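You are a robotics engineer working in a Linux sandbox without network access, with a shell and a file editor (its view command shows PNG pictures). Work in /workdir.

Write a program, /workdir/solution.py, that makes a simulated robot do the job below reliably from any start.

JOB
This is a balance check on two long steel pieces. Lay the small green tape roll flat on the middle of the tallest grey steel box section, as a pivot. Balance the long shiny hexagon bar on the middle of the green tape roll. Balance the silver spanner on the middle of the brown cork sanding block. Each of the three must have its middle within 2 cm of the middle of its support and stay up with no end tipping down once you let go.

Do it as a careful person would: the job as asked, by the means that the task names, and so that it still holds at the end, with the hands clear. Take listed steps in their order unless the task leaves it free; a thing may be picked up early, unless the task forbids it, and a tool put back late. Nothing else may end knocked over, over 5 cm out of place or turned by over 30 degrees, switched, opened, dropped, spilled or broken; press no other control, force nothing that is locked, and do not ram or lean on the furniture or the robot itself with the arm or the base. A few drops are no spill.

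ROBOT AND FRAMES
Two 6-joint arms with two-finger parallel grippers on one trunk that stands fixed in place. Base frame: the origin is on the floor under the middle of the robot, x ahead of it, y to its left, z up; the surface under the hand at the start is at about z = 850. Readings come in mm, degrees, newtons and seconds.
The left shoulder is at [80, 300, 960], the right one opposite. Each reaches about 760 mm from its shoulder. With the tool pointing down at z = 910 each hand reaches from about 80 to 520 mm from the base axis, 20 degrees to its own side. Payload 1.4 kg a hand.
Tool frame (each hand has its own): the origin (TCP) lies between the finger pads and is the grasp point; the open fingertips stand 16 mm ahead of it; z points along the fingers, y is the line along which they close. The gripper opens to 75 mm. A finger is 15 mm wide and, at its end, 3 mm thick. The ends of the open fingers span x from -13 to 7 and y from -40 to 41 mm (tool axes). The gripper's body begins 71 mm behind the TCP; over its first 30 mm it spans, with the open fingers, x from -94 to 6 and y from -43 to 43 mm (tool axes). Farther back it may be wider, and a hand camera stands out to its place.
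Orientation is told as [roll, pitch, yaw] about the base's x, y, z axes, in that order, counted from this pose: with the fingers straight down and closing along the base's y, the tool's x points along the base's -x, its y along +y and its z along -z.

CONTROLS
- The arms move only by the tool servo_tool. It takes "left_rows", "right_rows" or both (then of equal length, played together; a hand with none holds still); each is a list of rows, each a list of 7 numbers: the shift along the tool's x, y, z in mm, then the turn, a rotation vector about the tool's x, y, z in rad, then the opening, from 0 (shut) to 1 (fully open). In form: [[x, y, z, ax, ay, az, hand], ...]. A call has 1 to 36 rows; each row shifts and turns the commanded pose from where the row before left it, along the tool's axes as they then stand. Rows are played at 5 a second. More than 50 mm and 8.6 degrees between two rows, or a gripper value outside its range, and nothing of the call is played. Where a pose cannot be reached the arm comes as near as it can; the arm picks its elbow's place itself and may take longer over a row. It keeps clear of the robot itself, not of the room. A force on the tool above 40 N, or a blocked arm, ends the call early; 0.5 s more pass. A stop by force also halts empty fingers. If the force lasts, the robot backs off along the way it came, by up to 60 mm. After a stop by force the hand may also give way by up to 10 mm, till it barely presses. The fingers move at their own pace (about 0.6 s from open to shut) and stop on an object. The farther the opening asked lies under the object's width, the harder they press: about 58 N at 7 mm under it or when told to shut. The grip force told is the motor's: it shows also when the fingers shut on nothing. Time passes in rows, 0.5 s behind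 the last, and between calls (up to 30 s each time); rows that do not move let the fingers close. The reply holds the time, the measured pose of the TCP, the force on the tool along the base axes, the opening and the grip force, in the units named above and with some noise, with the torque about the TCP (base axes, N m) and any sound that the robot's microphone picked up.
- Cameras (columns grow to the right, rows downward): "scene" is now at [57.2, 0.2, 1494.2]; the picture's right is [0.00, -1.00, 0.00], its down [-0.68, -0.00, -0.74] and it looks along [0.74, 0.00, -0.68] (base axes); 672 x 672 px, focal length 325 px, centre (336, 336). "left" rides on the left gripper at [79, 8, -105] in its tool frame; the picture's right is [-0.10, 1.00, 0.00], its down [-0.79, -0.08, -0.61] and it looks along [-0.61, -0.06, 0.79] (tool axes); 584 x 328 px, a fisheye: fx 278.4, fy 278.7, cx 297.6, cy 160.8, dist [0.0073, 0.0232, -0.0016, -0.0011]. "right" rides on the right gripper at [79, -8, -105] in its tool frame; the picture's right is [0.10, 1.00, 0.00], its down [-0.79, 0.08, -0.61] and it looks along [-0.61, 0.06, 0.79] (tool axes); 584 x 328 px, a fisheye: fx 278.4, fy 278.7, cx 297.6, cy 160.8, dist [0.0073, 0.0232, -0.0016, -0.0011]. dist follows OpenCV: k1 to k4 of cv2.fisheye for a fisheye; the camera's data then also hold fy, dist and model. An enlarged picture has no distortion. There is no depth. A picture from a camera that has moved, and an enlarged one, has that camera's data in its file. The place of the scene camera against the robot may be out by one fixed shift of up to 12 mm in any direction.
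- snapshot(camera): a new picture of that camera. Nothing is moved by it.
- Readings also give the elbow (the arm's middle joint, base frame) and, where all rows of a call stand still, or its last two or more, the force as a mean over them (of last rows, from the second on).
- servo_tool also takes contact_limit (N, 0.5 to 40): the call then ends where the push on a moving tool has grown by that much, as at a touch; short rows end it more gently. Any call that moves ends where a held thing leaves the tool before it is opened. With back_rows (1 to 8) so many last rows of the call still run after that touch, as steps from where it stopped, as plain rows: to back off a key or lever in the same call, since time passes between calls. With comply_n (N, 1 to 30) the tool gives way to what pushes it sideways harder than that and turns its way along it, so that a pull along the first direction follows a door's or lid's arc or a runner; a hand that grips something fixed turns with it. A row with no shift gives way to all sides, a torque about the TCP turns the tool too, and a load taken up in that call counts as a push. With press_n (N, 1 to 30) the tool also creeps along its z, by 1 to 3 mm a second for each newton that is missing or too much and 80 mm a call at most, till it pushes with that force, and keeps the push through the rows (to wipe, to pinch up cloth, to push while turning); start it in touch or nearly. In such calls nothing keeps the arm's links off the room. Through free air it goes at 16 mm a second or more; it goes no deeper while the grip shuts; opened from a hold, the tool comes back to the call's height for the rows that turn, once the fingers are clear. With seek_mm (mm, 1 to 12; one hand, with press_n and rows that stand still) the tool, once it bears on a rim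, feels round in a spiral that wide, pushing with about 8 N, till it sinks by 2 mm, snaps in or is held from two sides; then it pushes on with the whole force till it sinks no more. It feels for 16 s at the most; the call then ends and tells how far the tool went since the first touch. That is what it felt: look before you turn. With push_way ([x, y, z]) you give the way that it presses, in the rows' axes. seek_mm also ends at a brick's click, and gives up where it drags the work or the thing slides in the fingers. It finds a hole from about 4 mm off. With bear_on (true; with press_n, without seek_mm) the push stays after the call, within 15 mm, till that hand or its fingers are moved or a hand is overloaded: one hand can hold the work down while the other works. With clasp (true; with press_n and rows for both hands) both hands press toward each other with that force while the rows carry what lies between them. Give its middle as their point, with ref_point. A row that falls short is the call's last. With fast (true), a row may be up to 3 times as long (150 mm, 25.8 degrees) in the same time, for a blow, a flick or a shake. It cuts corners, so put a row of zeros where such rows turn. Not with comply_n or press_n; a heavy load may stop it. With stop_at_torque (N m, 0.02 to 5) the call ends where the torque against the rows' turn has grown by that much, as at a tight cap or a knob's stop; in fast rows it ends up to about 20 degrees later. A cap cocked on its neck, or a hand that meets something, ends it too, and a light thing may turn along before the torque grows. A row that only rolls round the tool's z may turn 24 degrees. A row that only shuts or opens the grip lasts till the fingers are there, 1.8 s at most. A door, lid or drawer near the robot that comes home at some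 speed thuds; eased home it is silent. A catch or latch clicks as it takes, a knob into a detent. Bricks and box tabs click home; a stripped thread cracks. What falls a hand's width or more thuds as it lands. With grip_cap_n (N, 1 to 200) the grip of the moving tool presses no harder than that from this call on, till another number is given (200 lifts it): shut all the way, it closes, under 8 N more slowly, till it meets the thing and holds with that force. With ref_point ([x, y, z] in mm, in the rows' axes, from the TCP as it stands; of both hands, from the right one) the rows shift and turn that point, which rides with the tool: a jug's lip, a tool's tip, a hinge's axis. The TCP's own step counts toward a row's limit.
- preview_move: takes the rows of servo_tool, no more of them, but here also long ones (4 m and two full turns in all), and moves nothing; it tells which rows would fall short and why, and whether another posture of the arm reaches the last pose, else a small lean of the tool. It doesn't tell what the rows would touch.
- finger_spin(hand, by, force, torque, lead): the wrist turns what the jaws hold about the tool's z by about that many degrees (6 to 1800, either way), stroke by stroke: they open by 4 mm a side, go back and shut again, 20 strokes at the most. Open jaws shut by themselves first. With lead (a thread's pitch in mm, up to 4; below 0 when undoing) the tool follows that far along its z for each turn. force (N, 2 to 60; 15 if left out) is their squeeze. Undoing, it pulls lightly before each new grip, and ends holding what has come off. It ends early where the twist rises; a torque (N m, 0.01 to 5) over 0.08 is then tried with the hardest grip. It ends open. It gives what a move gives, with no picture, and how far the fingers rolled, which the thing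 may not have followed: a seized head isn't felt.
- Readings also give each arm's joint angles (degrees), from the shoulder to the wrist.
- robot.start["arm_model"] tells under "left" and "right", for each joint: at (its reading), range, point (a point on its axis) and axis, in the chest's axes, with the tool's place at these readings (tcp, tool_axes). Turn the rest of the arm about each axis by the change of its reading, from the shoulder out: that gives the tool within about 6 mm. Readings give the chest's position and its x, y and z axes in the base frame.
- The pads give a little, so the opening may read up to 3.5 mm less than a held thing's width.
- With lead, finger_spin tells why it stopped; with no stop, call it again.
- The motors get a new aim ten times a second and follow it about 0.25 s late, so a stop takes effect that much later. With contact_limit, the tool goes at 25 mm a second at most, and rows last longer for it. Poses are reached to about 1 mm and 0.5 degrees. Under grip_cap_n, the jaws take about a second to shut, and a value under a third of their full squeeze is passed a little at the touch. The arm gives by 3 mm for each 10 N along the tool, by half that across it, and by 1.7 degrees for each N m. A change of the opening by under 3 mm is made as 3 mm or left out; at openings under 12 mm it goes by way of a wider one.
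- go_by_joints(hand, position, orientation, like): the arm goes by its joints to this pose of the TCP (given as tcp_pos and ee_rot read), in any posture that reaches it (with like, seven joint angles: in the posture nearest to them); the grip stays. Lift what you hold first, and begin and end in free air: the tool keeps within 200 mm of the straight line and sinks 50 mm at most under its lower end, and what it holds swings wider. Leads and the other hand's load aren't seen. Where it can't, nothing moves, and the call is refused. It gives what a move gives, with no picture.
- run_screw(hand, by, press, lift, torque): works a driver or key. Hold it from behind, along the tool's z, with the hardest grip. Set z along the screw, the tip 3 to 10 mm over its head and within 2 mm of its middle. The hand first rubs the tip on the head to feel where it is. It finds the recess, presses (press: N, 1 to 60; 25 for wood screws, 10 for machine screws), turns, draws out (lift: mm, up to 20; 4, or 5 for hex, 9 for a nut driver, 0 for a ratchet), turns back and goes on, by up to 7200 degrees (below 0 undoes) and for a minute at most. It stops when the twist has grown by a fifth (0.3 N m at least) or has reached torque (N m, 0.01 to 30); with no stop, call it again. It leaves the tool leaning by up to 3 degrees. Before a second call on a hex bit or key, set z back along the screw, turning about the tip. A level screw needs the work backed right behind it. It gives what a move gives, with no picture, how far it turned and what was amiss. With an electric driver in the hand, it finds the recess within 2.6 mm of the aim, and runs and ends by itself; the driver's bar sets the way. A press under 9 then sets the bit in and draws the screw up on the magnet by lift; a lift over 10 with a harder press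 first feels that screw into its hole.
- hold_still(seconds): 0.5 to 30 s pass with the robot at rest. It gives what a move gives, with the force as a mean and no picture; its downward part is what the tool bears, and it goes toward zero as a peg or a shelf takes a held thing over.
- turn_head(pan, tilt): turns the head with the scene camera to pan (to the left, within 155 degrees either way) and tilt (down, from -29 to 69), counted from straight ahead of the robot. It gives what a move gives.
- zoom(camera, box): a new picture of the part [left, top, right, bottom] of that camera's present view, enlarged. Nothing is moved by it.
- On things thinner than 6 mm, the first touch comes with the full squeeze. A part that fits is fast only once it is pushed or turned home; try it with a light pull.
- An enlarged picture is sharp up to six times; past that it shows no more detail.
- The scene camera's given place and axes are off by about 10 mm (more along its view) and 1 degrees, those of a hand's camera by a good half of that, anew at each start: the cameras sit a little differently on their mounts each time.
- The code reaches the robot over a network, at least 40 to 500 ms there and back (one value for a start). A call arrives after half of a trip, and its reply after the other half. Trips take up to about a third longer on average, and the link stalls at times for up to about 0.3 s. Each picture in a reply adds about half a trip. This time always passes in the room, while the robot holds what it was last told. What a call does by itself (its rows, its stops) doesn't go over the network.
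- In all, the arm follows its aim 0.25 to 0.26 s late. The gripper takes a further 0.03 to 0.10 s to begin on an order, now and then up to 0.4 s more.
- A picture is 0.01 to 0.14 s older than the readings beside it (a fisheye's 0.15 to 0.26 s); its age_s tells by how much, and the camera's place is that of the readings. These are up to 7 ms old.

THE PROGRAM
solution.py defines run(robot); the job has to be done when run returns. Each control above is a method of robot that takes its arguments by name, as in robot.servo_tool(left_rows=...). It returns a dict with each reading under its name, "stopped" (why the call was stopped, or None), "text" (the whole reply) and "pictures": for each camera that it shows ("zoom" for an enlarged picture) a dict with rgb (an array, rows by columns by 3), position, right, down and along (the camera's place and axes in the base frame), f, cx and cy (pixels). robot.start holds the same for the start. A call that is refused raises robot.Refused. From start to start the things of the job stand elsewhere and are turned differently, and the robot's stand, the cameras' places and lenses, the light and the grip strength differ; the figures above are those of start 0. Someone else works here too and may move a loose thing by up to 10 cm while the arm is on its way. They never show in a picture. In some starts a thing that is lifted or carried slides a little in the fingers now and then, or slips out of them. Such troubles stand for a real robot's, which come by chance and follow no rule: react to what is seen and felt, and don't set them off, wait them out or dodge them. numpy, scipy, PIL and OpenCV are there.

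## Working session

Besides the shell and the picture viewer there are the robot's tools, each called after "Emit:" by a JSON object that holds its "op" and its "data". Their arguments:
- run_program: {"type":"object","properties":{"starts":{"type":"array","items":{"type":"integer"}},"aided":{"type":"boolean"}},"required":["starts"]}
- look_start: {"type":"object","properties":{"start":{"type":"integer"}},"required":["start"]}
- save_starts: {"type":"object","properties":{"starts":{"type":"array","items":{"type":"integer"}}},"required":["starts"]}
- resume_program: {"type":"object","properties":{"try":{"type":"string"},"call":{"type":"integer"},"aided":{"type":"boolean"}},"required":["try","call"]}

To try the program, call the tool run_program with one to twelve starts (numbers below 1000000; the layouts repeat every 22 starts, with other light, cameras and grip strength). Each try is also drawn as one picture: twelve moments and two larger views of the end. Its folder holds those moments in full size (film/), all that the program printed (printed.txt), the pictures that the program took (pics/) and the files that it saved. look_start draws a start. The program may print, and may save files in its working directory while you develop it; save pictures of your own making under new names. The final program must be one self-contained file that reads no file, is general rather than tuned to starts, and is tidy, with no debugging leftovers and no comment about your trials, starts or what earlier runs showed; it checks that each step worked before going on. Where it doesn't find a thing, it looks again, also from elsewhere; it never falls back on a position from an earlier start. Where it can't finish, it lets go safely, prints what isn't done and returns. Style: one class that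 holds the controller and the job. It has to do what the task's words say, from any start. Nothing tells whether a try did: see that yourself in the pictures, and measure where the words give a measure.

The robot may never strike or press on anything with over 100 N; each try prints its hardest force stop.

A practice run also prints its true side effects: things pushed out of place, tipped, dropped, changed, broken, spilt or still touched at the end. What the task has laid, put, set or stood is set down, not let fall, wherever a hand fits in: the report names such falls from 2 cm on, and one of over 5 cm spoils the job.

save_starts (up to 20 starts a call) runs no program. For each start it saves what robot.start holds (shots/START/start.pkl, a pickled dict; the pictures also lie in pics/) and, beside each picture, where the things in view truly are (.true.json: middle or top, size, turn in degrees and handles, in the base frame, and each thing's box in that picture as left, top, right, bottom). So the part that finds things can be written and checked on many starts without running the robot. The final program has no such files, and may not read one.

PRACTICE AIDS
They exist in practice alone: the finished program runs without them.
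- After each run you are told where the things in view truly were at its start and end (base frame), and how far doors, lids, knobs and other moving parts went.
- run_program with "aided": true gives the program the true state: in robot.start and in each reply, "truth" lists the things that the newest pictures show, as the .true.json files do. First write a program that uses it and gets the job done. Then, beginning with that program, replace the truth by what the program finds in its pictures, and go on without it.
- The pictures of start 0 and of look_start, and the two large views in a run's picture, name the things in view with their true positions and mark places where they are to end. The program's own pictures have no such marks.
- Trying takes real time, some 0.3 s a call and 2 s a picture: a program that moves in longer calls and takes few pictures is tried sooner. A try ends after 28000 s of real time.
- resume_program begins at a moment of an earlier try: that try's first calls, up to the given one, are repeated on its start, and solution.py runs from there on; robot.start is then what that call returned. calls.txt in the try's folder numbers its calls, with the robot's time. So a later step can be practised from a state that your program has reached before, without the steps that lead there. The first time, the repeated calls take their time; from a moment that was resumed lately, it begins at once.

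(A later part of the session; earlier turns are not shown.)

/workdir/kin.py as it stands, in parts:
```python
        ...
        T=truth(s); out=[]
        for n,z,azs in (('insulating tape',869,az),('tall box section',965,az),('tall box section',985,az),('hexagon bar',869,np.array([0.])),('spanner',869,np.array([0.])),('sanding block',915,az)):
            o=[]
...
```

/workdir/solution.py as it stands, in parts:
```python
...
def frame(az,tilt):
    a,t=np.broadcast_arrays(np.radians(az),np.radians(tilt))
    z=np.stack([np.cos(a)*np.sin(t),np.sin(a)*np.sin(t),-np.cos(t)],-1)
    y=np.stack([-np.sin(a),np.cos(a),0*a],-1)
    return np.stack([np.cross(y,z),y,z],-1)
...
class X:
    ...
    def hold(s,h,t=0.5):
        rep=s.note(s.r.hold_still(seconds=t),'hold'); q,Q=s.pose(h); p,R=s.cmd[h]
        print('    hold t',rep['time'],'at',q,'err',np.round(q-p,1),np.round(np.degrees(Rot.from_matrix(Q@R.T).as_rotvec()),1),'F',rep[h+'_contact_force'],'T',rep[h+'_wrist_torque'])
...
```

```bash
cd /workdir && python - <<'E'
import pickle,numpy as np
log=pickle.load(open('runs/005_start0/log.pkl','rb'))
print([ (i,t,list(r.get('pictures',{}))) for i,(t,r,l) in enumerate(log) if r.get('pictures')])
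for t,r,l in log:
    if t in('stereo','survey','scene','head') :
        for k,p in r.get('pictures',{}).items(): print(t,k,p['position'],p['along'],p['f'],p['cx'],p['cy'],l['head pan, tilt'])
print(log[0][1]['arm_model']['left'])
print([r['text'] for t,r,l in log if t=='jaw'][0])
E
ls runs/005_start0/pics | head -20; du -sh runs/*
```

```text
[(0, 'start', ['scene', 'right', 'left']), (6, 'stereo', ['scene']), (7, 'stereo', ['zoom']), (8, 'stereo', ['zoom']), (10, 'stereo', ['scene']), (11, 'stereo', ['zoom']), (12, 'stereo', ['zoom']), (14, 'scene', ['scene']), (15, 'survey', ['zoom']), (16, 'survey', ['zoom']), (17, 'survey', ['zoom']), (19, 'cal', ['left']), (21, 'cal', ['left']), (23, 'cal', ['left']), (25, 'cal', ['left']), (28, 'cal', ['right']), (30, 'cal', ['right']), (32, 'cal', ['right']), (34, 'cal', ['right']), (60, 'side', ['zoom']), (65, 'hover insulating tape', ['right']), (66, 'hover insulating tape', ['zoom']), (68, 'near insulating tape', ['right']), (71, 'grip insulating tape', ['right']), (73, 'lift insulating tape', ['right']), (76, 'over insulating tape', ['right']), (77, 'over insulating tape', ['zoom']), (80, 'set insulating tape', ['right']), (81, 'set insulating tape', ['zoom']), (83, 'open insulating tape', ['right']), (87, 'done insulating tape', ['zoom']), (90, 'hover hexagon bar', ['right']), (91, 'hover hexagon bar', ['zoom']), (93, 'near hexagon bar', ['right']), (96, 'grip hexagon bar', ['right']), (98, 'lift hexagon bar', ['right']), (101, 'over hexagon bar', ['right']), (102, 'over hexagon bar', ['zoom']), (105, 'set hexagon bar', ['right']), (106, 'set hexagon bar', ['zoom']), (108, 'open hexagon bar', ['right']), (112, 'done hexagon bar', ['zoom']), (115, 'hover spanner', ['left']), (116, 'hover spanner', ['zoom']), (118, 'near spanner',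 ['left']), (121, 'grip spanner', ['left']), (123, 'lift spanner', ['left']), (126, 'over spanner', ['left']), (127, 'over spanner', ['zoom']), (130, 'set spanner', ['left']), (131, 'set spanner', ['zoom']), (133, 'open spanner', ['left']), (137, 'done spanner', ['zoom'])]
stereo scene [  40.8  -60.5 1498.9] [ 0.6288 -0.4383 -0.6422] 325.4 336.0 336.0 [-34.9, 40.0]
stereo zoom [  40.8  -60.5 1498.9] [ 0.6288 -0.4383 -0.6422] 812.9 499.6 242.3 [-34.9, 40.0]
stereo zoom [  40.8  -60.5 1498.9] [ 0.6288 -0.4383 -0.6422] 812.9 839.4 -40.0 [-34.9, 40.0]
stereo scene [  40.8   60.6 1498.9] [ 0.6283  0.4391 -0.6422] 325.4 336.0 336.0 [34.9, 40.0]
stereo zoom [  40.8   60.6 1498.9] [ 0.6283  0.4391 -0.6422] 812.9 -167.4 -40.0 [34.9, 40.0]
stereo zoom [  40.8   60.6 1498.9] [ 0.6283  0.4391 -0.6422] 812.9 173.6 242.3 [34.9, 40.0]
scene scene [4.8500e+01 1.0000e-01 1.4813e+03] [ 6.429e-01  7.000e-04 -7.659e-01] 325.4 336.0 336.0 [0.1, 50.0]
survey zoom [4.8500e+01 1.0000e-01 1.4813e+03] [ 6.429e-01  7.000e-04 -7.659e-01] 878.1 -48.6 321.2 [0.1, 50.0]
survey zoom [4.8500e+01 1.0000e-01 1.4813e+03] [ 6.429e-01  7.000e-04 -7.659e-01] 878.1 337.3 321.2 [0.1, 50.0]
survey zoom [4.8500e+01 1.0000e-01 1.4813e+03] [ 6.429e-01  7.000e-04 -7.659e-01] 878.1 720.6 321.2 [0.1, 50.0]
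{'at': [0.29, 26.6, 0.0, 93.12, 60.48, 90.39, -0.22], 'range': [[-148.0, 173.0], [-88.0, 118.0], [0.0, 0.0], [2.0, 175.0], [-88.0, 88.0], [2.0, 178.0], [-118.0, 118.0]], 'point': [[60.0, 300.0, -40.9], [80.0, 299.9, 0.0], [80.0, 299.9, 0.0], [198.2, 299.3, 236.0], [440.7, 298.0, 166.7], [480.0, 297.8, 92.6], [440.4, 298.3, 57.4]], 'axis': [[0.0, 0.0, -1.0], [0.0051, 1.0, 0.0], [0.0, 0.0, 0.0], [0.0051, 1.0, 0.0], [0.0051, 1.0, 0.0], [1.0, -0.0051, -0.0034], [0.0034, -0.0069, 1.0]], 'slides': [False, False, False, False, False, False, False], 'tcp': [395.9, 299.6, -73.4], 'tool_axes': [[-1.0, 0.0089, 0.0034], [0.0089, 0.9999, 0.0068], [-0.0034, 0.0069, -1.0]]}
time: 129.3
left_tcp_pos: [140.2, 527.9, 1012.3]
left_ee_rot: [0.5, -10.2, 70.5]
left_contact_force: [0.9, 0.5, 1.1]
left_mean force: [1.08, 0.98, 0.77]
left_wrist_torque: [0.01, -0.06, 0.04]
left_opening: 75.1
left_grasp_force: 0.0
left_joint angles: [-70.3, -6.0, 0.0, 102.0, 73.8, 90.5, 0.3]
left_elbow: [57.1, 293.1, 1222.9]
right_tcp_pos: [444.8, -259.0, 867.3]
right_ee_rot: [0.0, -31.9, 5.8]
right_contact_force: [-2.5, -0.4, 0.5]
right_mean force: [-2.86, 0.17, 0.58]
right_wrist_torque: [0.01, 0.01, 0.01]
right_opening: 61.2
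right_grasp_force: 20.5
right_joint angles: [6.1, 12.5, 0.0, 120.5, 15.1, 90.1, 0.3]
right_elbow: [137.1, -292.2, 1218.1]
right joints allow a turn about the tool's z of: [120.0, -120.0]
chest position: [0.1, -0.0, 960.0]
chest axes: [[1.0, 0.0, 0.0], [0.0, 1.0, 0.0], [0.0, 0.0, 1.0]]
head pan, tilt: [0.1, 50.0]
000_left.json
000_left.png
000_right.json
000_right.png
000_scene.json
000_scene.png
008_scene.json
008_scene.png
009_zoom.json
009_zoom.png
010_zoom.json
010_zoom.png
012_scene.json
012_scene.png
013_zoom.json
013_zoom.png
014_zoom.json
014_zoom.png
016_scene.json
016_scene.png
22M	runs/003_start0
6.6M	runs/004_start0
76M	runs/005_start0
4.5M	runs/006_start0
85M	runs/007_start0
```

```bash
cd /workdir && python - <<'E'
import pickle,numpy as np,cv2
for s in range(22):
    st=pickle.load(open(f'shots/{s}/start.pkl','rb'))
    print(s,st['left_tcp_pos'],st['left_ee_rot'],st['right_tcp_pos'],st['right_ee_rot'],st['pictures']['left']['f'],st['pictures']['left']['cx'],st['pictures']['left']['cy'])
log=pickle.load(open('runs/005_start0/log.pkl','rb'))
ims=[log[i][1]['pictures'][list(log[i][1]['pictures'])[0]]['rgb'][::-1,::-1] for i in (65,68,71,76,80,90,93,96,101,115,118,121)]
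cv2.imwrite('view/a.png',np.vstack([np.hstack(ims[i:i+3]) for i in range(0,12,3)])[...,::-1])
print([r['text'] for t,r,l in log if t=='head'][0][:200])
E
```

```text
0 [395.8, 299.5, 886.6] [0.4, 0.2, -0.5] [396.2, -300.9, 884.0] [0.3, 0.2, 0.0] 278.4 297.6 160.8
1 [393.3, 303.4, 891.1] [0.5, 0.8, 0.0] [306.2, -302.5, 884.4] [-0.3, -0.2, -0.1] 278.4 297.6 160.8
2 [399.4, 299.5, 885.7] [0.7, -0.6, -0.6] [308.7, -302.8, 885.1] [-0.4, -0.8, 0.0] 278.4 297.6 160.8
3 [399.2, 296.9, 884.8] [-0.5, -0.5, -0.6] [250.2, -599.1, 881.0] [-0.2, 0.8, -0.1] 278.4 297.6 160.8
4 [396.5, 299.9, 885.1] [0.3, 0.1, -0.4] [395.2, -302.6, 884.4] [-0.3, 0.4, 0.0] 278.4 297.6 160.8
5 [396.8, 299.8, 884.3] [-0.4, 0.1, -0.2] [396.8, -303.0, 884.2] [-0.2, 0.0, 0.0] 278.4 297.6 160.8
6 [396.8, 302.9, 885.6] [0.4, 0.0, 0.1] [393.3, -302.9, 884.6] [-0.3, 0.8, 0.0] 278.4 297.6 160.8
7 [397.2, 299.8, 886.7] [-0.4, -0.2, -0.3] [398.6, -301.0, 885.3] [-0.3, -0.4, 0.3] 278.4 297.6 160.8
8 [396.3, 299.7, 885.5] [0.4, 0.0, -0.6] [306.1, -302.6, 884.1] [-0.4, -0.1, 0.0] 278.4 297.6 160.8
9 [393.6, 297.4, 890.1] [-0.4, 0.8, -0.6] [396.9, -303.5, 884.7] [-0.4, -0.1, 0.0] 278.4 297.6 160.8
10 [396.8, 301.2, 884.8] [0.5, 0.1, -0.4] [397.3, -299.3, 884.2] [-0.4, 0.0, 0.7] 278.4 297.6 160.8
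11 [399.3, 302.7, 885.1] [0.3, -0.5, 0.0] [397.7, -301.5, 884.8] [0.3, -0.2, -0.1] 278.4 297.6 160.8
12 [394.2, 300.3, 888.7] [0.3, 0.7, -0.5] [399.0, -299.1, 884.9] [-0.3, -0.5, 0.7] 278.4 297.6 160.8
13 [395.0, 299.3, 888.1] [0.3, 0.4, -0.6] [327.1, -535.9, 886.6] [-0.8, -0.1, -0.2] 278.4 297.6 160.8
14 [399.3, 300.4, 885.8] [0.4, -0.5, -0.4] [395.8, -302.8, 884.9] [-0.3, 0.1, 0.0] 278.4 297.6 160.8
15 [396.7, 301.1, 885.7] [-0.4, 0.0, 0.1] [397.4, -297.5, 884.3] [0.4, -0.1, 0.5] 278.4 297.6 160.8
16 [398.1, 297.1, 885.4] [-0.3, -0.3, -0.6] [396.6, -299.9, 884.1] [-0.3, 0.0, 0.4] 278.4 297.6 160.8
17 [398.3, 303.2, 885.9] [0.4, -0.4, 0.0] [301.8, -559.5, 886.9] [-0.8, -0.1, -0.2] 278.4 297.6 160.8
18 [397.4, 300.6, 885.5] [-0.4, -0.2, 0.0] [398.1, -297.4, 884.3] [0.4, -0.3, 0.7] 278.4 297.6 160.8
19 [397.6, 300.0, 885.9] [0.4, -0.2, -0.6] [397.8, -302.7, 884.8] [-0.4, -0.2, 0.1] 278.4 297.6 160.8
20 [397.7, 298.6, 885.4] [0.3, -0.2, -0.7] [399.0, -300.7, 885.0] [0.3, -0.5, 0.0] 278.4 297.6 160.8
21 [396.2, 303.2, 884.7] [0.4, 0.1, 0.0] [396.5, -300.1, 884.3] [-0.4, 0.1, 0.5] 278.4 297.6 160.8
time: 11.2
left_tcp_pos: [141.1, 525.8, 1012.2]
left_ee_rot: [-0.4, -10.4, 70.2]
left_contact_force: [0.6, 2.2, 0.7]
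left_wrist_torque: [0.08, -0.01, 0.01]
left_opening: 75.1
left_grasp_force: 0.1
lef
```

View /workdir/view/a.png

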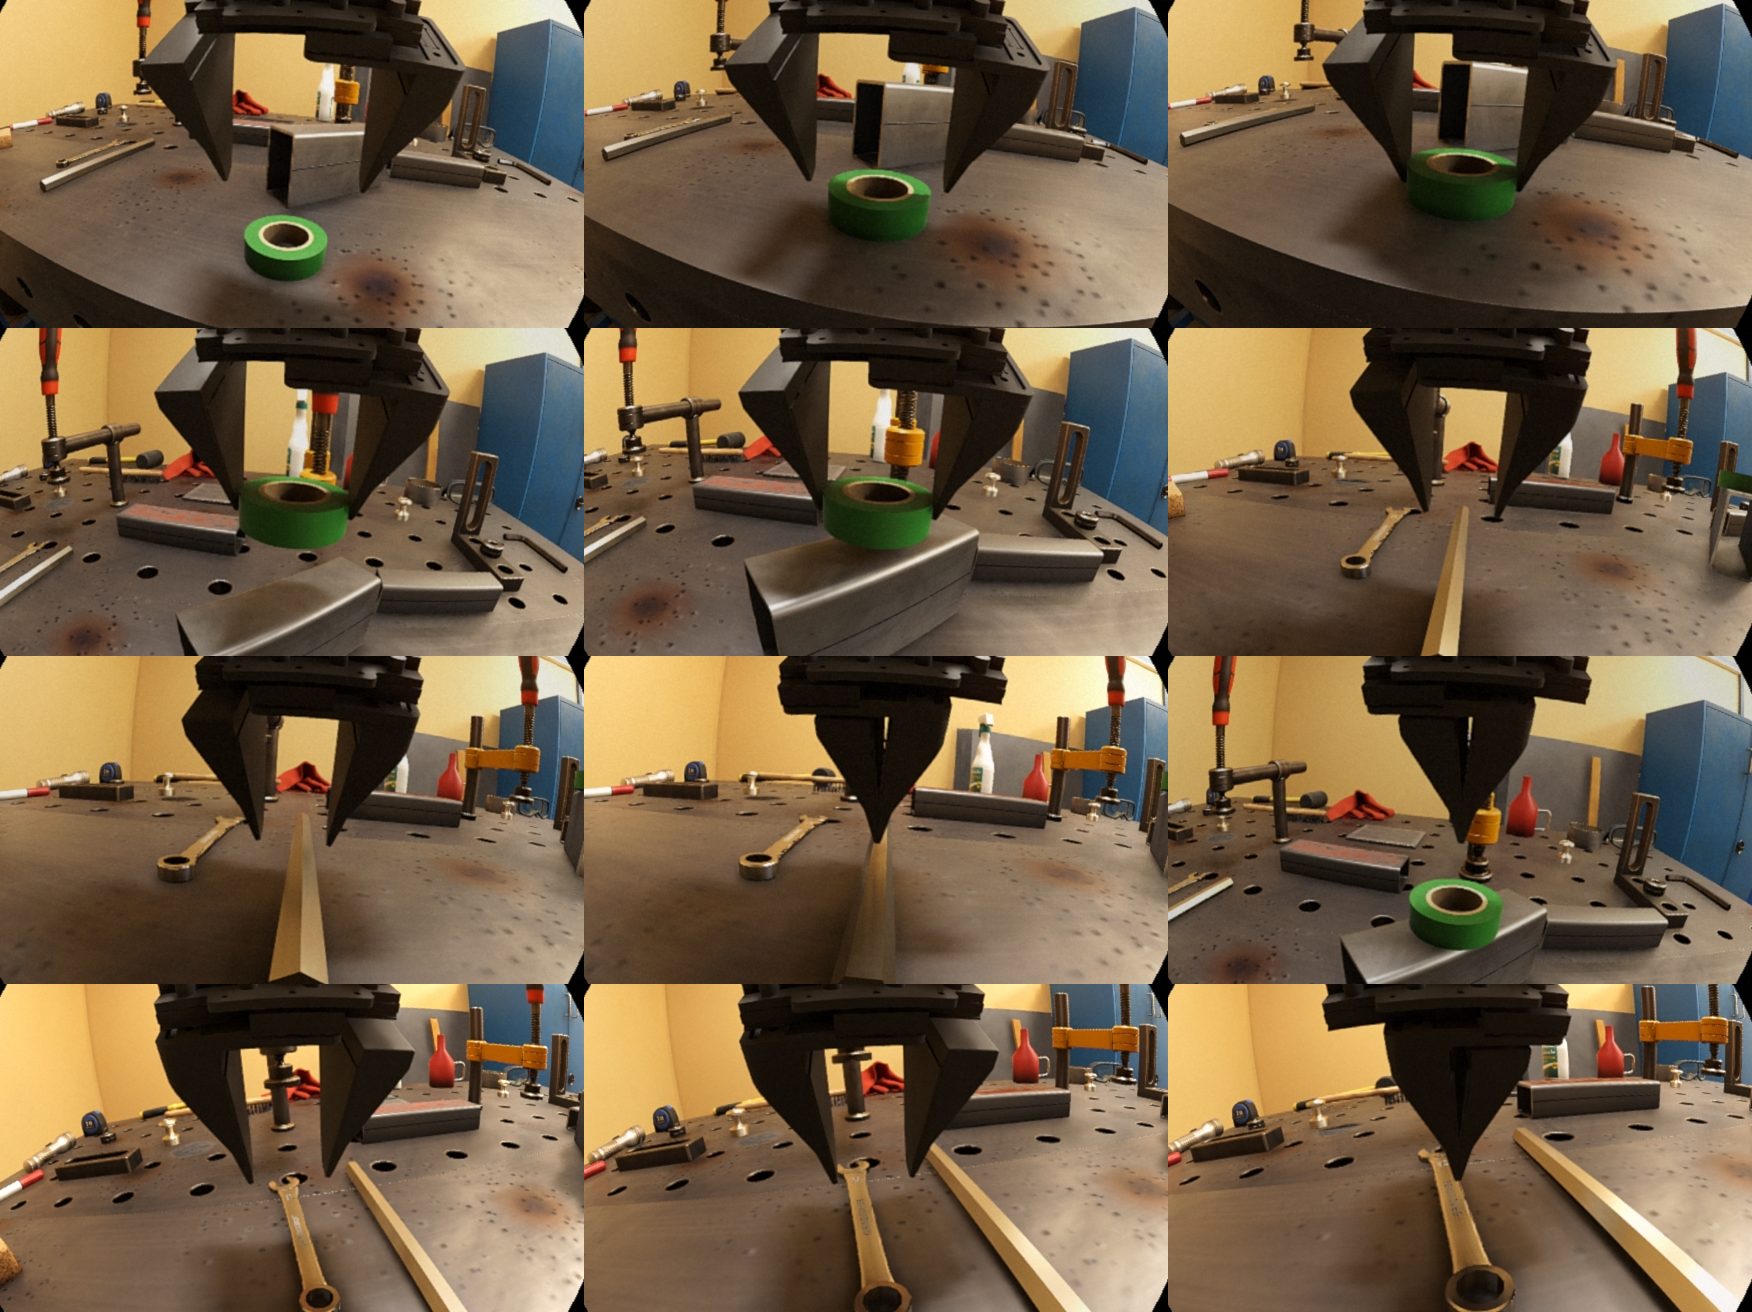

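```bash
cd /workdir && cat > main.py <<'E'
"""Balance check: tape roll on the tall box section, hexagon bar on the tape, spanner on the cork block.

Lengths are in mm and angles in degrees. A tool pose is (x, y, z, azimuth, tilt): the fingers close
along a level line and lean forward by the tilt. A thing's place is (x, y, z, yaw) of its middle.
"""
from itertools import product
from types import SimpleNamespace as Record

import cv2
import numpy as np
from scipy.spatial import cKDTree
from scipy.spatial.transform import Rotation

TAPE, BOX, BAR, SPANNER, CORK = "tape roll", "tall box section", "hexagon bar", "spanner", "cork block"
STEPS = ((TAPE, BOX), (BAR, TAPE), (SPANNER, CORK))
SIZE = {TAPE: (62, 62, 19), BOX: (150, 50, 80), BAR: (240, 15, 15), SPANNER: (174, 30, 9), CORK: (110, 62, 30)}
# gap: opening on the way in and out; width: opening that shows a hold; tips: fingertips above the
# thing's underside; shifts: how far short of its middle it may be taken.
GRIP = {
    TAPE: Record(gap=75, width=(54, 66), force=25, tips=4.0, shifts=(0,)),
    BAR: Record(gap=40, width=(10, 19), force=200, tips=0.0, shifts=(0, 12, 24)),
    SPANNER: Record(gap=40, width=(7, 19), force=200, tips=0.0, shifts=(0,)),
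}

TABLE = 850.0
SIDE = {"left": 1, "right": -1}
JOINTS = (0, 1, 3, 4, 5, 6)
FULL_GAP = 75.0
FINGERTIP = np.array([0.0, 0.0, 16.0])
TOOL_DOWN = np.diag([-1.0, 1.0, -1.0])
UP = np.array([0.0, 0.0, 1.0, 0.0, 0.0])
HOVER = 30.0
MAP_CORNER, MAP_SHAPE = np.array([220.0, -760.0]), (800, 1560)

# Unknown errors: a mount (shift, turn) for each head pan; a mount, joint zeros and a base for each arm.
HEAD_PANS, HEAD_TILT = (-30, 30, 0), 50
SLOT = {0: 0, -30: 6, 30: 12, "left": 18, "right": 36}
DEGREE = np.pi / 180
ERROR_SPREAD = np.array(
    [10, 10, 15, DEGREE, DEGREE, DEGREE] + 2 * ([5] * 3 + [0.5 * DEGREE] * 3)
    + 2 * ([5, 5, 10] + [0.7 * DEGREE] * 3 + [1.5 * DEGREE] * 5 + [4 * DEGREE] + [5] * 3 + [0.4 * DEGREE] * 3))
# Bearing and distance from the arm's base, height, azimuth and tilt (left arm; mirrored for the right).
CALIBRATION_POSES = ((5, 400, 1000, -50, 15), (0, 330, 1000, 0, 25), (-20, 380, 1000, -25, 35),
                     (-30, 460, 990, 45, 20), (-40, 480, 1000, -40, 25), (-30, 430, 1000, -95, 20),
                     (-25, 380, 985, -10, 5), (0, 430, 1000, 25, 25))


# ---------------------------------------------------------------- geometry

def tool_axes(pose):
    """Rotation matrices of tool poses."""
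    azimuth, tilt = np.radians(pose[..., 3]), np.radians(pose[..., 4])
    z = np.stack([np.cos(azimuth) * np.sin(tilt), np.sin(azimuth) * np.sin(tilt), -np.cos(tilt)], -1)
    y = np.stack([-np.sin(azimuth), np.cos(azimuth), np.zeros_like(azimuth)], -1)
    return np.stack([np.cross(y, z), y, z], -1)


def turn(vector):
    return Rotation.from_rotvec(vector).as_matrix()


def heading(degrees):
    angle = np.radians(degrees)
    return np.stack([np.cos(angle), np.sin(angle), np.zeros_like(angle)], -1)


def put(points, place):
    """Points of a thing's own frame in the base frame, for one place or many."""
    place = np.asarray(place, float)[..., None, :]
    return (place[..., :3] + points[:, :1] * heading(place[..., 3]) + points[:, 1:2] * heading(place[..., 3] + 90)
            + points[:, 2:] * [0, 0, 1])


def lattice(*axes):
    return np.stack(np.meshgrid(*axes, indexing="ij"), -1).reshape(-1, len(axes)).astype(float)


def body_points(name):
    """Points that fill a thing, in its own frame."""
    points = lattice(*(np.linspace(-side / 2, side / 2, int(side / 7) + 2) for side in SIZE[name]))
    return points[np.hypot(points[:, 0], points[:, 1]) < SIZE[name][0] / 2 + 1] if name == TAPE else points


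def hand_spheres(gap):
    """Spheres (x, y, z, radius) in the tool frame that cover fingers, body, camera and wrist."""
    fingers = [(x, side * (gap / 2 + out), z, radius) for side in (-1, 1)
               for x, out, z, radius in ((-2, 1, 10, 5), (-8, 3, -8, 10), (-18, 4, -30, 16), (-32, 4, -55, 22))]
    body = [(x, y, -90, 26) for x in (-72, -44, -16) for y in (-22, 22)]
    rest = [(25, 0, -112, 12), (50, 0, -110, 12), (80, 0, -107, 20), (-44, 0, -130, 42), (-44, 0, -175, 50)]
    return np.array(fingers + body + rest, float)


def load_spheres(name, hold, tilt):
    """Spheres in the tool frame that cover a thing held level, with its middle at hold."""
    length, width, height = SIZE[name]
    if name == TAPE:
        points, radius = (length - height) / 2 * heading(np.arange(0, 360, 45)), height / 2
    else:
        points, radius = lattice(np.linspace(8 - length / 2, length / 2 - 8, 13), [0], [0]), 10
    return np.c_[hold + points @ tool_axes(np.array([0, 0, 0, 0, tilt])), np.full(len(points), radius)]


def planned_hold(name, tilt, shift):
    """The thing's middle in the tool frame when it is taken with this tilt, so far short of its middle."""
    height = SIZE[name][2]
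    tips = np.array([0.4 * height * np.tan(np.radians(tilt)) - shift, 0, GRIP[name].tips - height / 2])
    return FINGERTIP - tips @ tool_axes(np.array([0, 0, 0, 0, tilt]))


def holding_pose(place, tilt, hold):
    """Tool poses that bring the point hold of the tool to these places, with the yaw as azimuth."""
    pose = np.concatenate([place, np.full_like(place[..., :1], tilt)], -1)
    pose[..., :3] -= tool_axes(pose) @ hold
    return pose


def watching_pose(pose):
    """A pose behind and above a working pose, from which the hand's camera sees the whole spot."""
    back = np.concatenate([-70 * heading(pose[..., 3]), np.zeros_like(pose[..., :2])], -1)
    return pose + back + 75 * UP


def arm_geometry(start, hand):
    """Link lengths and joint ranges from the robot's own arm model."""
    model = start["arm_model"][hand]
    points, axes = np.array(model["point"]) + start["chest position"], np.array(model["axis"], float)
    wrist = points[6] + axes[6] * ((points[5] - points[6]) @ axes[6])
    upper, fore = points[3] - points[1], points[4] - points[3]
    lengths = np.linalg.norm([upper, fore, wrist - points[4]], axis=1)
    return Record(points=points, axes=axes, at=np.array(model["at"]), limit=np.array(model["range"])[:, 1],
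                  base=np.r_[points[0, :2], points[1, 2]], offset=np.linalg.norm((points[1] - points[0])[:2]),
                  lengths=lengths, bend=model["at"][3] - np.degrees(np.arccos(upper @ fore / lengths[0] / lengths[1])),
                  wrist=np.array(model["tool_axes"]) @ (wrist - model["tcp"] - start["chest position"]))


# ---------------------------------------------------------------- cameras

def twist_at(view, errors):
    twist = view.basis @ errors
    return view.eye + twist[:3], turn(twist[3:])


def corrected(view, errors):
    """The view with its camera where the calibration says that it truly is."""
    eye, rotation = twist_at(view, errors)
    return Record(**{**vars(view), "eye": eye, "axes": view.axes @ rotation.T})


def project(view, points):
    """Pixels (column, row) at which a view shows points."""
    local = (points - view.eye) @ view.axes.T
    if view.dist is None:
        return local[..., :2] / np.maximum(local[..., 2:], 1e-3) * view.focal + view.centre
    radius = np.hypot(local[..., 0], local[..., 1]) + 1e-9
    angle = np.arctan2(radius, local[..., 2])
    scale = angle * np.polyval([*view.dist[::-1], 1], angle * angle) / radius
    return local[..., :2] * scale[..., None] * view.focal + view.centre


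def from_above(views, z=TABLE, pitch=1):
    """Map of the level plane at z (rows along x, columns along y) and the mask of what the views cover."""
    rows, columns = MAP_SHAPE[0] // pitch, MAP_SHAPE[1] // pitch
    points = lattice(MAP_CORNER[0] + pitch * np.arange(rows), MAP_CORNER[1] + pitch * np.arange(columns), [z])
    picture, seen = np.zeros((rows, columns, 3), np.uint8), np.zeros((rows, columns), bool)
    for view in views:
        pixels = project(view, points).reshape(rows, columns, 2).astype(np.float32)
        part = cv2.remap(view.open, pixels, None, cv2.INTER_LINEAR) > 0.99
        picture[part] = cv2.remap(view.rgb, pixels, None, cv2.INTER_LINEAR)[part]
        seen |= part
    return picture, seen


def blur(image, sigma):
    return cv2.GaussianBlur(image, (0, 0), sigma)


def texture(picture):
    """Fine pattern of a map, freed of brightness and glare."""
    grey = np.log(cv2.cvtColor(picture, cv2.COLOR_RGB2GRAY).astype(np.float32) + 20)
    band = blur(grey, 1.3) - blur(grey, 4)
    return np.tanh(band / (2 * np.sqrt(blur(band * band, 12)) + 0.01))


def match_patches(first, second, usable, reach, step):
    """Table points of one texture map and the points of another where the same patch is found."""
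    half, pairs = 18, []
    edge = half + reach
    usable = cv2.erode(usable.astype(np.uint8), np.ones((2 * half + 5,) * 2, np.uint8))
    for i, j in product(range(edge, MAP_SHAPE[0] - edge, step), range(edge, MAP_SHAPE[1] - edge, step)):
        if not usable[i, j]:
            continue
        fit = cv2.matchTemplate(second[i - edge:i + edge + 1, j - edge:j + edge + 1],
                                first[i - half:i + half + 1, j - half:j + half + 1], cv2.TM_CCOEFF_NORMED)
        _, peak, _, (b, a) = cv2.minMaxLoc(fit)
        if peak < 0.5 or not (0 < a < 2 * reach and 0 < b < 2 * reach):
            continue
        near = fit[a - 1:a + 2, b - 1:b + 2]
        mixed = (near[0, 2] + near[2, 0] - near[0, 0] - near[2, 2]) / 4
        bend = np.array([[2 * peak - near[0, 1] - near[2, 1], mixed], [mixed, 2 * peak - near[1, 0] - near[1, 2]]])
        weak, strong = np.linalg.eigvalsh(bend)
        if weak > 0.2 * strong:
            fine = np.linalg.solve(bend, [(near[2, 1] - near[0, 1]) / 2, (near[1, 2] - near[1, 0]) / 2])
            pairs.append([[i, j], fine + [i + a - reach, j + b - reach]])
    pairs = np.reshape(pairs, (-1, 2, 2)) + MAP_CORNER
    return np.concatenate([pairs, np.full((len(pairs), 2, 1), TABLE)], -1)


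def table_hits(view, rays, errors):
    """Where rays of a view meet the table, and how that changes with the errors."""
    eye, rotation = twist_at(view, errors)
    rays = rays @ rotation.T
    rays = rays * (TABLE - eye[2]) / rays[:, 2:]
    motion = np.concatenate([np.broadcast_to(np.eye(3), (len(rays), 3, 3)), np.cross(np.eye(3), rays[:, None])], 1)
    slope = motion[..., :2] - motion[..., 2:] * (rays[:, None, :2] / rays[:, None, 2:])
    return (eye + rays)[:, :2], slope.transpose(0, 2, 1) @ view.basis


def solve_errors(links, errors, scales):
    """Errors under which linked rays meet on the table, and the number of links that hold in each view."""
    for scale in np.repeat(scales, 4):
        normal, gradient, held = np.diag(ERROR_SPREAD ** -2), errors / ERROR_SPREAD ** 2, []
        for first, second in links:
            (a, slope_a), (b, slope_b) = table_hits(*first, errors), table_hits(*second, errors)
            weight = (1 + ((a - b) ** 2).sum(1) / scale ** 2) ** -2
            held.append(int((weight > 0.25).sum()))
            weight = np.repeat(weight, 2) * 20 / (20 + weight.sum()) / max(1, scale / 3) ** 2
            slope = (slope_a - slope_b).reshape(-1, len(errors))
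            normal += slope.T @ (slope * weight[:, None])
            gradient += slope.T @ ((a - b).ravel() * weight)
        errors = errors - np.linalg.solve(normal, gradient)
    return errors, held


def standing_points(front, others):
    """Points above the table, from the parallax between the head's front views and its turned views."""
    eye, pitch = front[0].eye, 2
    picture, seen = from_above(front)
    pattern = texture(picture)[::pitch, ::pitch]
    maps = [(views[0].eye, texture(picture), part) for views in others for picture, part in [from_above(views)]]
    grid = np.stack(np.meshgrid(np.arange(0, MAP_SHAPE[1], pitch), np.arange(0, MAP_SHAPE[0], pitch)), -1)
    ratios, costs = np.arange(0, 1.3, 0.02), []
    for ratio in ratios:
        total, count = np.zeros_like(pattern), np.zeros_like(pattern)
        for other_eye, other, part in maps:
            source = (grid + ratio * (eye - other_eye)[1::-1]).astype(np.float32)
            covered = cv2.remap(part.astype(np.float32), source, None, cv2.INTER_NEAREST)
            total += covered * (cv2.remap(other, source, None, cv2.INTER_LINEAR) - pattern) ** 2
            count += covered
        costs.append((blur(total, 2.5) + 0.02) / (blur(count * pattern ** 2, 2.5) + 0.02))
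    costs = np.array(costs)
    best, ratio = costs.min(0), ratios[costs.argmin(0)]
    sure = seen[::pitch, ::pitch] & (best < 0.45) & (best < 0.5 * costs[:2].min(0))
    shadow = np.c_[grid[sure][:, ::-1] + MAP_CORNER, np.full(sure.sum(), TABLE)]
    points = shadow + (eye - shadow) * (ratio[sure] / (1 + ratio[sure]))[:, None]
    return points[cKDTree(points).query_ball_point(points, 10, return_length=True) >= 20]


# ---------------------------------------------------------------- controller and job

class BalanceCheck:
    """Calibrates cameras and arms on the table's pattern, then carries out and checks each step."""

    def __init__(self, robot):
        self.robot = robot
        self.state = robot.start
        self.arms = {hand: arm_geometry(robot.start, hand) for hand in SIDE}
        self.errors = np.zeros(len(ERROR_SPREAD))
        self.gap = dict.fromkeys(SIDE, FULL_GAP)
        self.places = {}
        self.clutter = np.empty((0, 3))
        self.load = None
        self.head_view = None

    # ------------------------------------------------------------ where the arms are

    def arm_basis(self, hand, point):
        """How the errors of an arm shift and turn a point that rides on its hand."""
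        arm, slot = self.arms[hand], SLOT[hand]
        basis = np.zeros((6, len(self.errors)))
        rotation, shift = np.eye(3), np.zeros(3)
        for column, joint in enumerate(JOINTS, slot + 6):
            axis, pivot = rotation @ arm.axes[joint], rotation @ arm.points[joint] + shift
            basis[:, column] = np.r_[np.cross(axis, point - pivot), axis]
            swing = turn(axis * np.radians(self.state[hand + "_joint angles"][joint] - arm.at[joint]))
            rotation, shift = swing @ rotation, swing @ (shift - pivot) + pivot
        basis[:, slot + 12:slot + 18] = np.eye(6)
        basis[:3, slot + 15:slot + 18] = np.cross(np.eye(3), point - arm.base).T
        return basis

    def tool(self, hand):
        """True position and axes of a tool, and the axes that its readings tell."""
        position = np.array(self.state[hand + "_tcp_pos"], float)
        told = Rotation.from_euler("xyz", self.state[hand + "_ee_rot"], degrees=True).as_matrix() @ TOOL_DOWN
        twist = self.arm_basis(hand, position) @ self.errors
        return position + twist[:3], turn(twist[3:]) @ told, told

    def pose(self, hand):
        position, axes, _ = self.tool(hand)
        return np.r_[position, np.degrees([np.arctan2(-axes[0, 1], axes[1, 1]), np.arctan2(-axes[2, 0], -axes[2, 2])])]

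    def polar(self, hand, pose):
        offset = pose[..., :2] - self.arms[hand].base[:2]
        bearing = np.degrees(np.arctan2(offset[..., 1], offset[..., 0]))
        return np.concatenate([np.stack([bearing, np.linalg.norm(offset, axis=-1)], -1), pose[..., 2:]], -1)

    def cartesian(self, hand, polar):
        flat = self.arms[hand].base[:2] + polar[..., 1:2] * heading(polar[..., 0])[..., :2]
        return np.concatenate([flat, polar[..., 2:]], -1)

    def own_side(self, hand, polar):
        """A pose given in polar form for the left arm, mirrored for the right one."""
        return self.cartesian(hand, np.array(polar, float) * [SIDE[hand], 1, 1, SIDE[hand], 1])

    def reach_margin(self, hand, poses):
        """How far poses are from the end of the arm's reach (mm) or of a joint's range (degrees)."""
        arm, axes = self.arms[hand], tool_axes(poses)
        upper, fore, last = arm.lengths
        wrist = poses[..., :3] + axes @ arm.wrist - arm.base - self.errors[SLOT[hand] + 12:SLOT[hand] + 15]
        radius = np.hypot(wrist[..., 0], wrist[..., 1])
        outward = wrist * [1, 1, 0] / radius[..., None]
        pitch = np.arctan2((axes[..., 2] * outward).sum(-1), axes[..., 2, 2]) % (2 * np.pi)
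        across = np.sin(pitch)[..., None] * [0, 0, 1] - np.cos(pitch)[..., None] * outward
        roll = np.arccos(np.clip(-(axes[..., 0] * across).sum(-1), -1, 1))
        ahead, above = radius - arm.offset - last * np.sin(pitch), wrist[..., 2] - last * np.cos(pitch)
        span = np.hypot(ahead, above)
        elbow = np.arccos(np.clip((span ** 2 - upper ** 2 - fore ** 2) / (2 * upper * fore), -1, 1))
        shoulder = np.arctan2(ahead, above) - np.arctan2(fore * np.sin(elbow), upper + fore * np.cos(elbow))
        return np.minimum.reduce([upper + fore - span, arm.limit[3] - 25 - arm.bend - np.degrees(elbow),
                                  arm.limit[4] - np.abs(np.degrees(pitch - shoulder - elbow) - arm.bend),
                                  arm.limit[6] - 10 - np.degrees(roll)])

    # ------------------------------------------------------------ moving

    def path(self, hand, start, goal, count):
        """Poses from start to goal on an arc about the arm's base."""
        return self.cartesian(hand, np.linspace(self.polar(hand, start), self.polar(hand, goal), count + 1))

    def play(self, hand, rows, **options):
        """Play rows with the present opening; a force stop or a lost load is a setback."""
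        rows = [[*map(float, row), self.gap[hand] / FULL_GAP] for row in rows]
        self.state = self.robot.servo_tool(**{hand + "_rows": rows}, **options)
        if self.load and self.load.hand == hand and not self.holds(hand, self.load.name):
            name, self.load = self.load.name, None
            raise RuntimeError(f"the {name} left the fingers")
        if self.state["stopped"]:
            raise RuntimeError(f"the {hand} arm was stopped: {self.state['stopped']}")

    def holds(self, hand, name):
        least, most = GRIP[name].width
        return least < self.state[hand + "_opening"] < most

    def move(self, hand, goal, step=35, rest=0):
        """One move by the difference between the tool's pose and the goal."""
        start, (_, axes, told) = self.pose(hand), self.tool(hand)
        lean = Rotation.from_matrix(tool_axes(start).T @ axes).as_rotvec()
        length = np.linalg.norm(np.diff(self.path(hand, start, goal, 8)[:, :3], axis=0), axis=1).sum()
        angle = np.linalg.norm(goal[3:] - start[3:]) + np.degrees(np.linalg.norm(lean))
        count = int(max(min(length / step, 33), angle / 7.5)) + 1
        poses = self.path(hand, start, goal, count)
        frames = tool_axes(poses) @ turn(np.linspace(lean, 0, count + 1)) @ axes.T @ told
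        shifts = np.einsum("nij,ni->nj", frames[:-1], np.diff(poses[:, :3], axis=0))
        turns = Rotation.from_matrix(frames[:-1].transpose(0, 2, 1) @ frames[1:]).as_rotvec()
        self.play(hand, np.r_[np.c_[shifts, turns], np.zeros((rest, 6))])

    def settle(self, hand, goal, tolerance, step=35):
        """Move to a pose and repeat the remainder, as joint friction leaves the tool short of it."""
        for _ in range(2 if tolerance > 10 else 7):
            self.move(hand, goal, step)
            miss = self.pose(hand) - goal
            if np.linalg.norm(miss[:3]) < tolerance and np.abs(miss[3:]).max() < tolerance / 2:
                return
        if np.linalg.norm(miss[:3]) > tolerance + 12:
            raise RuntimeError(f"the {hand} arm does not reach its pose")

    def lower(self, hand, goal, beyond):
        """Sink in small steps until the tool is stopped (True) or is so far beyond the goal (False)."""
        lag, last = 0.0, self.pose(hand)
        for _ in range(30):
            height = last[2] - goal[2]
            if height < 0.7 - beyond:
                return False
            drop = min(np.clip(height / 2, 2.5, 8), height + beyond + 0.5)
            steer = 0.7 if height > 4 and lag < 3 else 0.0
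            self.move(hand, last + steer * (goal - last) * (1 - UP) - drop * UP, step=4)
            now = self.pose(hand)
            lag = lag + drop if last[2] - now[2] < 0.25 * drop else 0.0
            last = now
            if lag > (7 if height < 5 else 18):
                return True
        return True

    def set_gap(self, hand, gap, **options):
        self.gap[hand] = gap
        self.play(hand, np.zeros((4, 6)), **options)

    # ------------------------------------------------------------ planning

    def obstacles(self, *ignored):
        things = [put(body_points(name), place) for name, place in self.places.items() if name not in ignored]
        return cKDTree(np.concatenate([self.clutter, *things]))

    def strain(self, hand, poses, spheres, obstacles, room):
        """Cost of poses: it grows near the end of the reach and with less than so much room."""
        centres = poses[..., None, :3] + spheres[:, :3] @ np.swapaxes(tool_axes(poses), -1, -2)
        clear = (obstacles.query(centres, distance_upper_bound=50 + room)[0] - spheres[:, 3]).min(-1)
        reach = self.reach_margin(hand, poses)
        return ((np.maximum(room - clear, 0) / 8) ** 2 + (np.maximum(15 - reach, 0) / 8) ** 2
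                + 100 * (clear < 0) + 100 * (reach < 2) + 5 * np.maximum(-reach, 0))

    def travel(self, hand, goal, tolerance):
        """Go to a pose on the lowest way that leaves room around the hand and its load."""
        start, spheres = self.pose(hand), hand_spheres(max(self.gap[hand], self.state[hand + "_opening"]))
        if self.load:
            spheres = np.r_[spheres, load_spheres(self.load.name, self.load.hold, self.load.tilt)]
        obstacles, routes = self.obstacles(self.load and self.load.name), []
        for rise, pulls in product((0, 35, 70, 105), product((0, 60, 130), repeat=2)):
            height = max(start[2], goal[2]) + rise
            corners = [self.cartesian(hand, self.polar(hand, end) * (1 - UP) + [0, -pull, height, 0, 0])
                       for end, pull in zip((start, goal), pulls)]
            legs = zip([start, *corners], [*corners, goal], (5, 20, 5))
            poses = np.concatenate([self.path(hand, a, b, count)[1:] for a, b, count in legs])
            cost = self.strain(hand, poses, spheres, obstacles, 35).mean() + rise / 100 + sum(pulls) / 300
            routes.append((cost, corners))
        for corner in min(routes, key=lambda route: route[0])[1]:
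            if min(np.abs(corner - end).max() for end in (self.pose(hand), goal)) > 8:
                self.settle(hand, corner, 12)
        self.settle(hand, goal, tolerance)

    def park(self, hand):
        """Fold an arm to its side, out of the head's sight of the table."""
        goal = self.own_side(hand, (70, 260, 1000, 70, 15))
        if np.abs(self.pose(hand) - goal).max() > 40:
            self.travel(hand, goal, 20)

    def station_cost(self, hand, name, places, tilt, hold, obstacles):
        """Cost of taking or leaving a thing at each of these places, with the yaw as the tool's azimuth."""
        work = holding_pose(places, tilt, hold)
        spheres = np.r_[hand_spheres(GRIP[name].gap), load_spheres(name, hold, tilt)]
        poses = np.stack([work, work + HOVER * UP, watching_pose(work)])
        askew = work[:, 3] - self.polar(hand, work)[:, 0]
        return self.strain(hand, poses, spheres, obstacles, 25).max(0) + (askew / 40) ** 2

    def grips(self, name):
        """All ways to hold a thing, with what each costs."""
        for hand, tilt, shift in product(SIDE, range(15, 46, 3), GRIP[name].shifts):
            if tilt <= 39 or name == TAPE or shift > 20:
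                cost = ((tilt - 20) / 12) ** 2 + (shift / 12) ** 2
                yield Record(name=name, hand=hand, tilt=tilt, shift=shift, hold=planned_hold(name, tilt, shift)), cost

    def best_station(self, grip, places, obstacles, extra_tilts=(0,)):
        """The cheapest of these places for a grip: its cost, the place and the tool's tilt there."""
        options = []
        for extra in extra_tilts:
            cost = self.station_cost(grip.hand, grip.name, places, grip.tilt + extra, grip.hold, obstacles)
            options.append((cost.min() + (extra / 2.5) ** 2, places[cost.argmin()], grip.tilt + extra))
        return min(options, key=lambda option: option[0])

    def takes(self, name):
        """A thing's place with each azimuth from which it can be taken."""
        x, y, z, yaw = self.places[name]
        azimuths = np.arange(-110, 111, 5) if name == TAPE else (yaw + np.array([0, 180]) + 180) % 360 - 180
        return lattice([x], [y], [z], azimuths)

    def seats(self, name, support):
        """A thing's place on the middle of its support, at each azimuth."""
        x, y, z, _ = self.places[support]
        return lattice([x], [y], [z + (SIZE[support][2] + SIZE[name][2]) / 2], np.arange(-110, 111, 5))

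    def table_spots(self, name):
        """Places on the table, amid the things that are known to stand on it."""
        known = np.array(list(self.places.values()))
        low, high = known[:, :2].min(0), known[:, :2].max(0)
        return lattice(np.arange(low[0] + 25, high[0] + 26, 45), np.arange(low[1], high[1], 45),
                       [TABLE + SIZE[name][2] / 2], np.arange(-60, 61, 20))

    def plan(self, name, support):
        """A grip, where to take the thing, and its goal: the seat, or a spot where the other hand takes over."""
        around, beside = self.obstacles(name), self.obstacles(name, support)
        options = []
        for grip, cost in self.grips(name):
            take_cost, take, _ = self.best_station(grip, self.takes(name), around)
            seat_cost = self.best_station(grip, self.seats(name, support), beside, (0, 5))[0] if support else 0
            options.append(Record(grip=grip, take=take, first=cost + take_cost, second=cost + seat_cost,
                                  direct=cost + take_cost + seat_cost))
        best = min(options, key=lambda option: option.direct)
        if support and best.direct < 40:
            return best.grip, best.take, None
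        spots = self.table_spots(name)
        options = [option for option in options if option.grip.shift == 0 and option.grip.tilt % 2]
        costs = np.array([self.station_cost(option.grip.hand, name, spots, option.grip.tilt, option.grip.hold, around)
                          for option in options])
        first = costs + [[option.first] for option in options]
        total = first.min(0) + (costs + [[option.second] for option in options]).min(0)
        if support and best.direct < min(total.min() + 30, 100):
            return best.grip, best.take, None
        if total.min() > 100:
            raise RuntimeError(f"no way was found to move the {name}")
        best = options[first[:, total.argmin()].argmin()]
        return best.grip, best.take, spots[total.argmin()]

    # ------------------------------------------------------------ pictures and calibration

    def view(self, picture, owner):
        """A picture with its camera's data; the owner is a hand or the head's pan."""
        eye, axes = np.array(picture["position"], float), np.array([picture[k] for k in ("right", "down", "along")])
        rgb = np.ascontiguousarray(picture["rgb"], np.uint8)
        basis = self.arm_basis(owner, eye) if owner in SIDE else np.zeros((6, len(self.errors)))
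        for slot in {SLOT[owner], SLOT[owner if owner in SIDE else 0]}:
            basis[:, slot:slot + 6] = np.kron(np.eye(2), axes.T)
        view = Record(rgb=rgb, eye=eye, axes=axes, basis=basis, dist=picture.get("dist"),
                      focal=np.array([picture["f"], picture.get("fy", picture["f"])]),
                      centre=np.array([picture["cx"], picture["cy"]]), open=np.ones(rgb.shape[:2], np.float32))
        if owner in SIDE:
            view.open[rgb.max(2) == 0] = 0
            position, _, told = self.tool(owner)
            for x, y, z, radius in hand_spheres(self.state[owner + "_opening"])[:14]:
                centre = self.state[owner + "_tcp_pos"] + told @ [x, y, z]
                size = view.focal[0] * (radius + 6) / np.linalg.norm(centre - eye)
                cv2.circle(view.open, project(view, centre).astype(int).tolist(), int(size), 0, -1)
        return view

    def hand_view(self, hand):
        self.state = self.robot.hold_still(seconds=0.5)
        return self.view(self.robot.snapshot(camera=hand)["pictures"][hand], hand)

    def turn_head(self, pan):
        self.state = self.robot.turn_head(pan=pan, tilt=HEAD_TILT)
        self.state = self.robot.hold_still(seconds=0.5)
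        self.head_view = self.view(self.robot.snapshot(camera="scene")["pictures"]["scene"], pan)

    def zoom(self, point, span, pan=0):
        """An enlarged picture from the head, about so wide around a point."""
        view = corrected(self.head_view, self.errors)
        size = view.rgb.shape[0]
        half = min(view.focal[0] * span / 2 / ((point - view.eye) @ view.axes[2]), size / 2)
        middle = np.clip(project(view, np.asarray(point, float)), half, size - half)
        box = [int(value) for value in (*(middle - half), *(middle + half))]
        return self.view(self.robot.zoom(camera="scene", box=box)["pictures"]["zoom"], pan)

    def table_views(self, pan=0):
        middles = (-430, 470, 20) if pan == 0 else (np.sign(pan) * 450, -np.sign(pan) * 70)
        return [self.zoom([560, y, TABLE], 640 if pan == 0 else 720, pan) for y in middles]

    def calibrate(self):
        """Find the errors of cameras and arms by matching the table's pattern between many views."""
        for hand in SIDE:
            self.settle(hand, self.pose(hand) * (1 - UP) + [0, 0, TABLE + 100, 0, 0], 12)
            self.settle(hand, self.pose(hand) + [0, 0, 50, 0, 15], 12)
            self.settle(hand, self.own_side(hand, (70, 260, 1000, 70, 15)), 20)
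        groups = []
        for pan in HEAD_PANS:
            self.turn_head(pan)
            groups.append(self.table_views(pan))
        front = groups.pop()
        for hand in SIDE:
            for polar in CALIBRATION_POSES:
                self.settle(hand, self.own_side(hand, polar), 25, step=45)
                groups.append([self.hand_view(hand)])
            self.settle(hand, self.own_side(hand, (70, 260, 1000, 70, 15)), 20)
        self.fit_errors(front, groups)
        return front, groups

    def fit_errors(self, front, groups):
        for reach, step, scales in ((48, 24, (24, 12, 6, 3)), (10, 14, (4, 2))):
            picture, seen = from_above([corrected(view, self.errors) for view in front])
            pattern, links = texture(picture), []
            for views in groups:
                picture, part = from_above([corrected(view, self.errors) for view in views])
                eye = views[0].eye
                rows, columns = np.ogrid[:MAP_SHAPE[0], :MAP_SHAPE[1]]
                steep = np.hypot(rows + MAP_CORNER[0] - eye[0], columns + MAP_CORNER[1] - eye[1]) < 2 * (eye[2] - TABLE)
                pairs = match_patches(texture(picture), pattern, part & seen & steep, reach, step)
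                links.append([(view, (points - origin) @ rotation)
                              for view, points in zip((views[0], front[0]), pairs.transpose(1, 0, 2))
                              for origin, rotation in [twist_at(view, self.errors)]])
            self.errors, held = solve_errors(links, self.errors, scales)
        return links, held
E
cat > hooks_cal.py <<'E'

import pickle, time
class Spy:
    def __init__(s,robot):
        s.r=robot; s.log=[('start',{},robot.start)]; s.start=robot.start; s.Refused=robot.Refused; s.tag=''
    def __getattr__(s,n):
        def call(**k):
            rep=getattr(s.r,n)(**k); s.log.append((n,dict(k,tag=s.tag),rep)); return rep
        return call
def run(robot):
    spy=Spy(robot); job=BalanceCheck(spy)
    fit=job.fit_errors
    def fit_errors(front,groups):
        pickle.dump(([vars(v) for v in front],[[vars(v) for v in g] for g in groups]),open('cal.pkl','wb'))
        t=time.process_time(); links,held=fit(front,groups); print(held,round(time.process_time()-t,1))
    job.fit_errors=fit_errors
    try: job.calibrate()
    finally:
        pickle.dump([(n,k,{a:b for a,b in r.items() if a!='pictures'}) for n,k,r in spy.log],open('log.pkl','wb'))
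E
cat main.py hooks_cal.py > solution.py; python - <<'E'
from main import *
import pickle
st=pickle.load(open('shots/0/start.pkl','rb'))
job=BalanceCheck(Record(start=st))
for h in SIDE:
    print([round(float(job.reach_margin(h,job.own_side(h,p)))) for p in CALIBRATION_POSES+((70,260,1000,70,15),)], job.pose(h), job.reach_margin(h,job.pose(h)*(1-UP)+[0,0,950,0,0]),job.reach_margin(h,job.pose(h)*(1-UP)+[0,0,1000,0,15]))
v=job.view(st['pictures']['left'],'left'); w=job.view(st['pictures']['right'],'right')
cv2.imwrite('view/a.png',np.hstack([(x.rgb*(0.6+0.4*x.open[...,None])+np.array([60,0,0])*(1-x.open[...,None])).astype(np.uint8) for x in (v,w)])[...,::-1])
E
```

```text
[9, 34, 47, -7, 23, 4, 7, 26, 22] [ 3.95800000e+02  2.99500000e+02  8.86600000e+02 -5.01396283e-01
 -2.00004874e-01] 13.95202538352521 21.203624033219185
[9, 34, 47, -7, 23, 4, 7, 26, 22] [ 3.96200000e+02 -3.00900000e+02  8.84000000e+02 -1.04720499e-03
 -2.00002742e-01] 13.90352288248367 21.179377457875063
```

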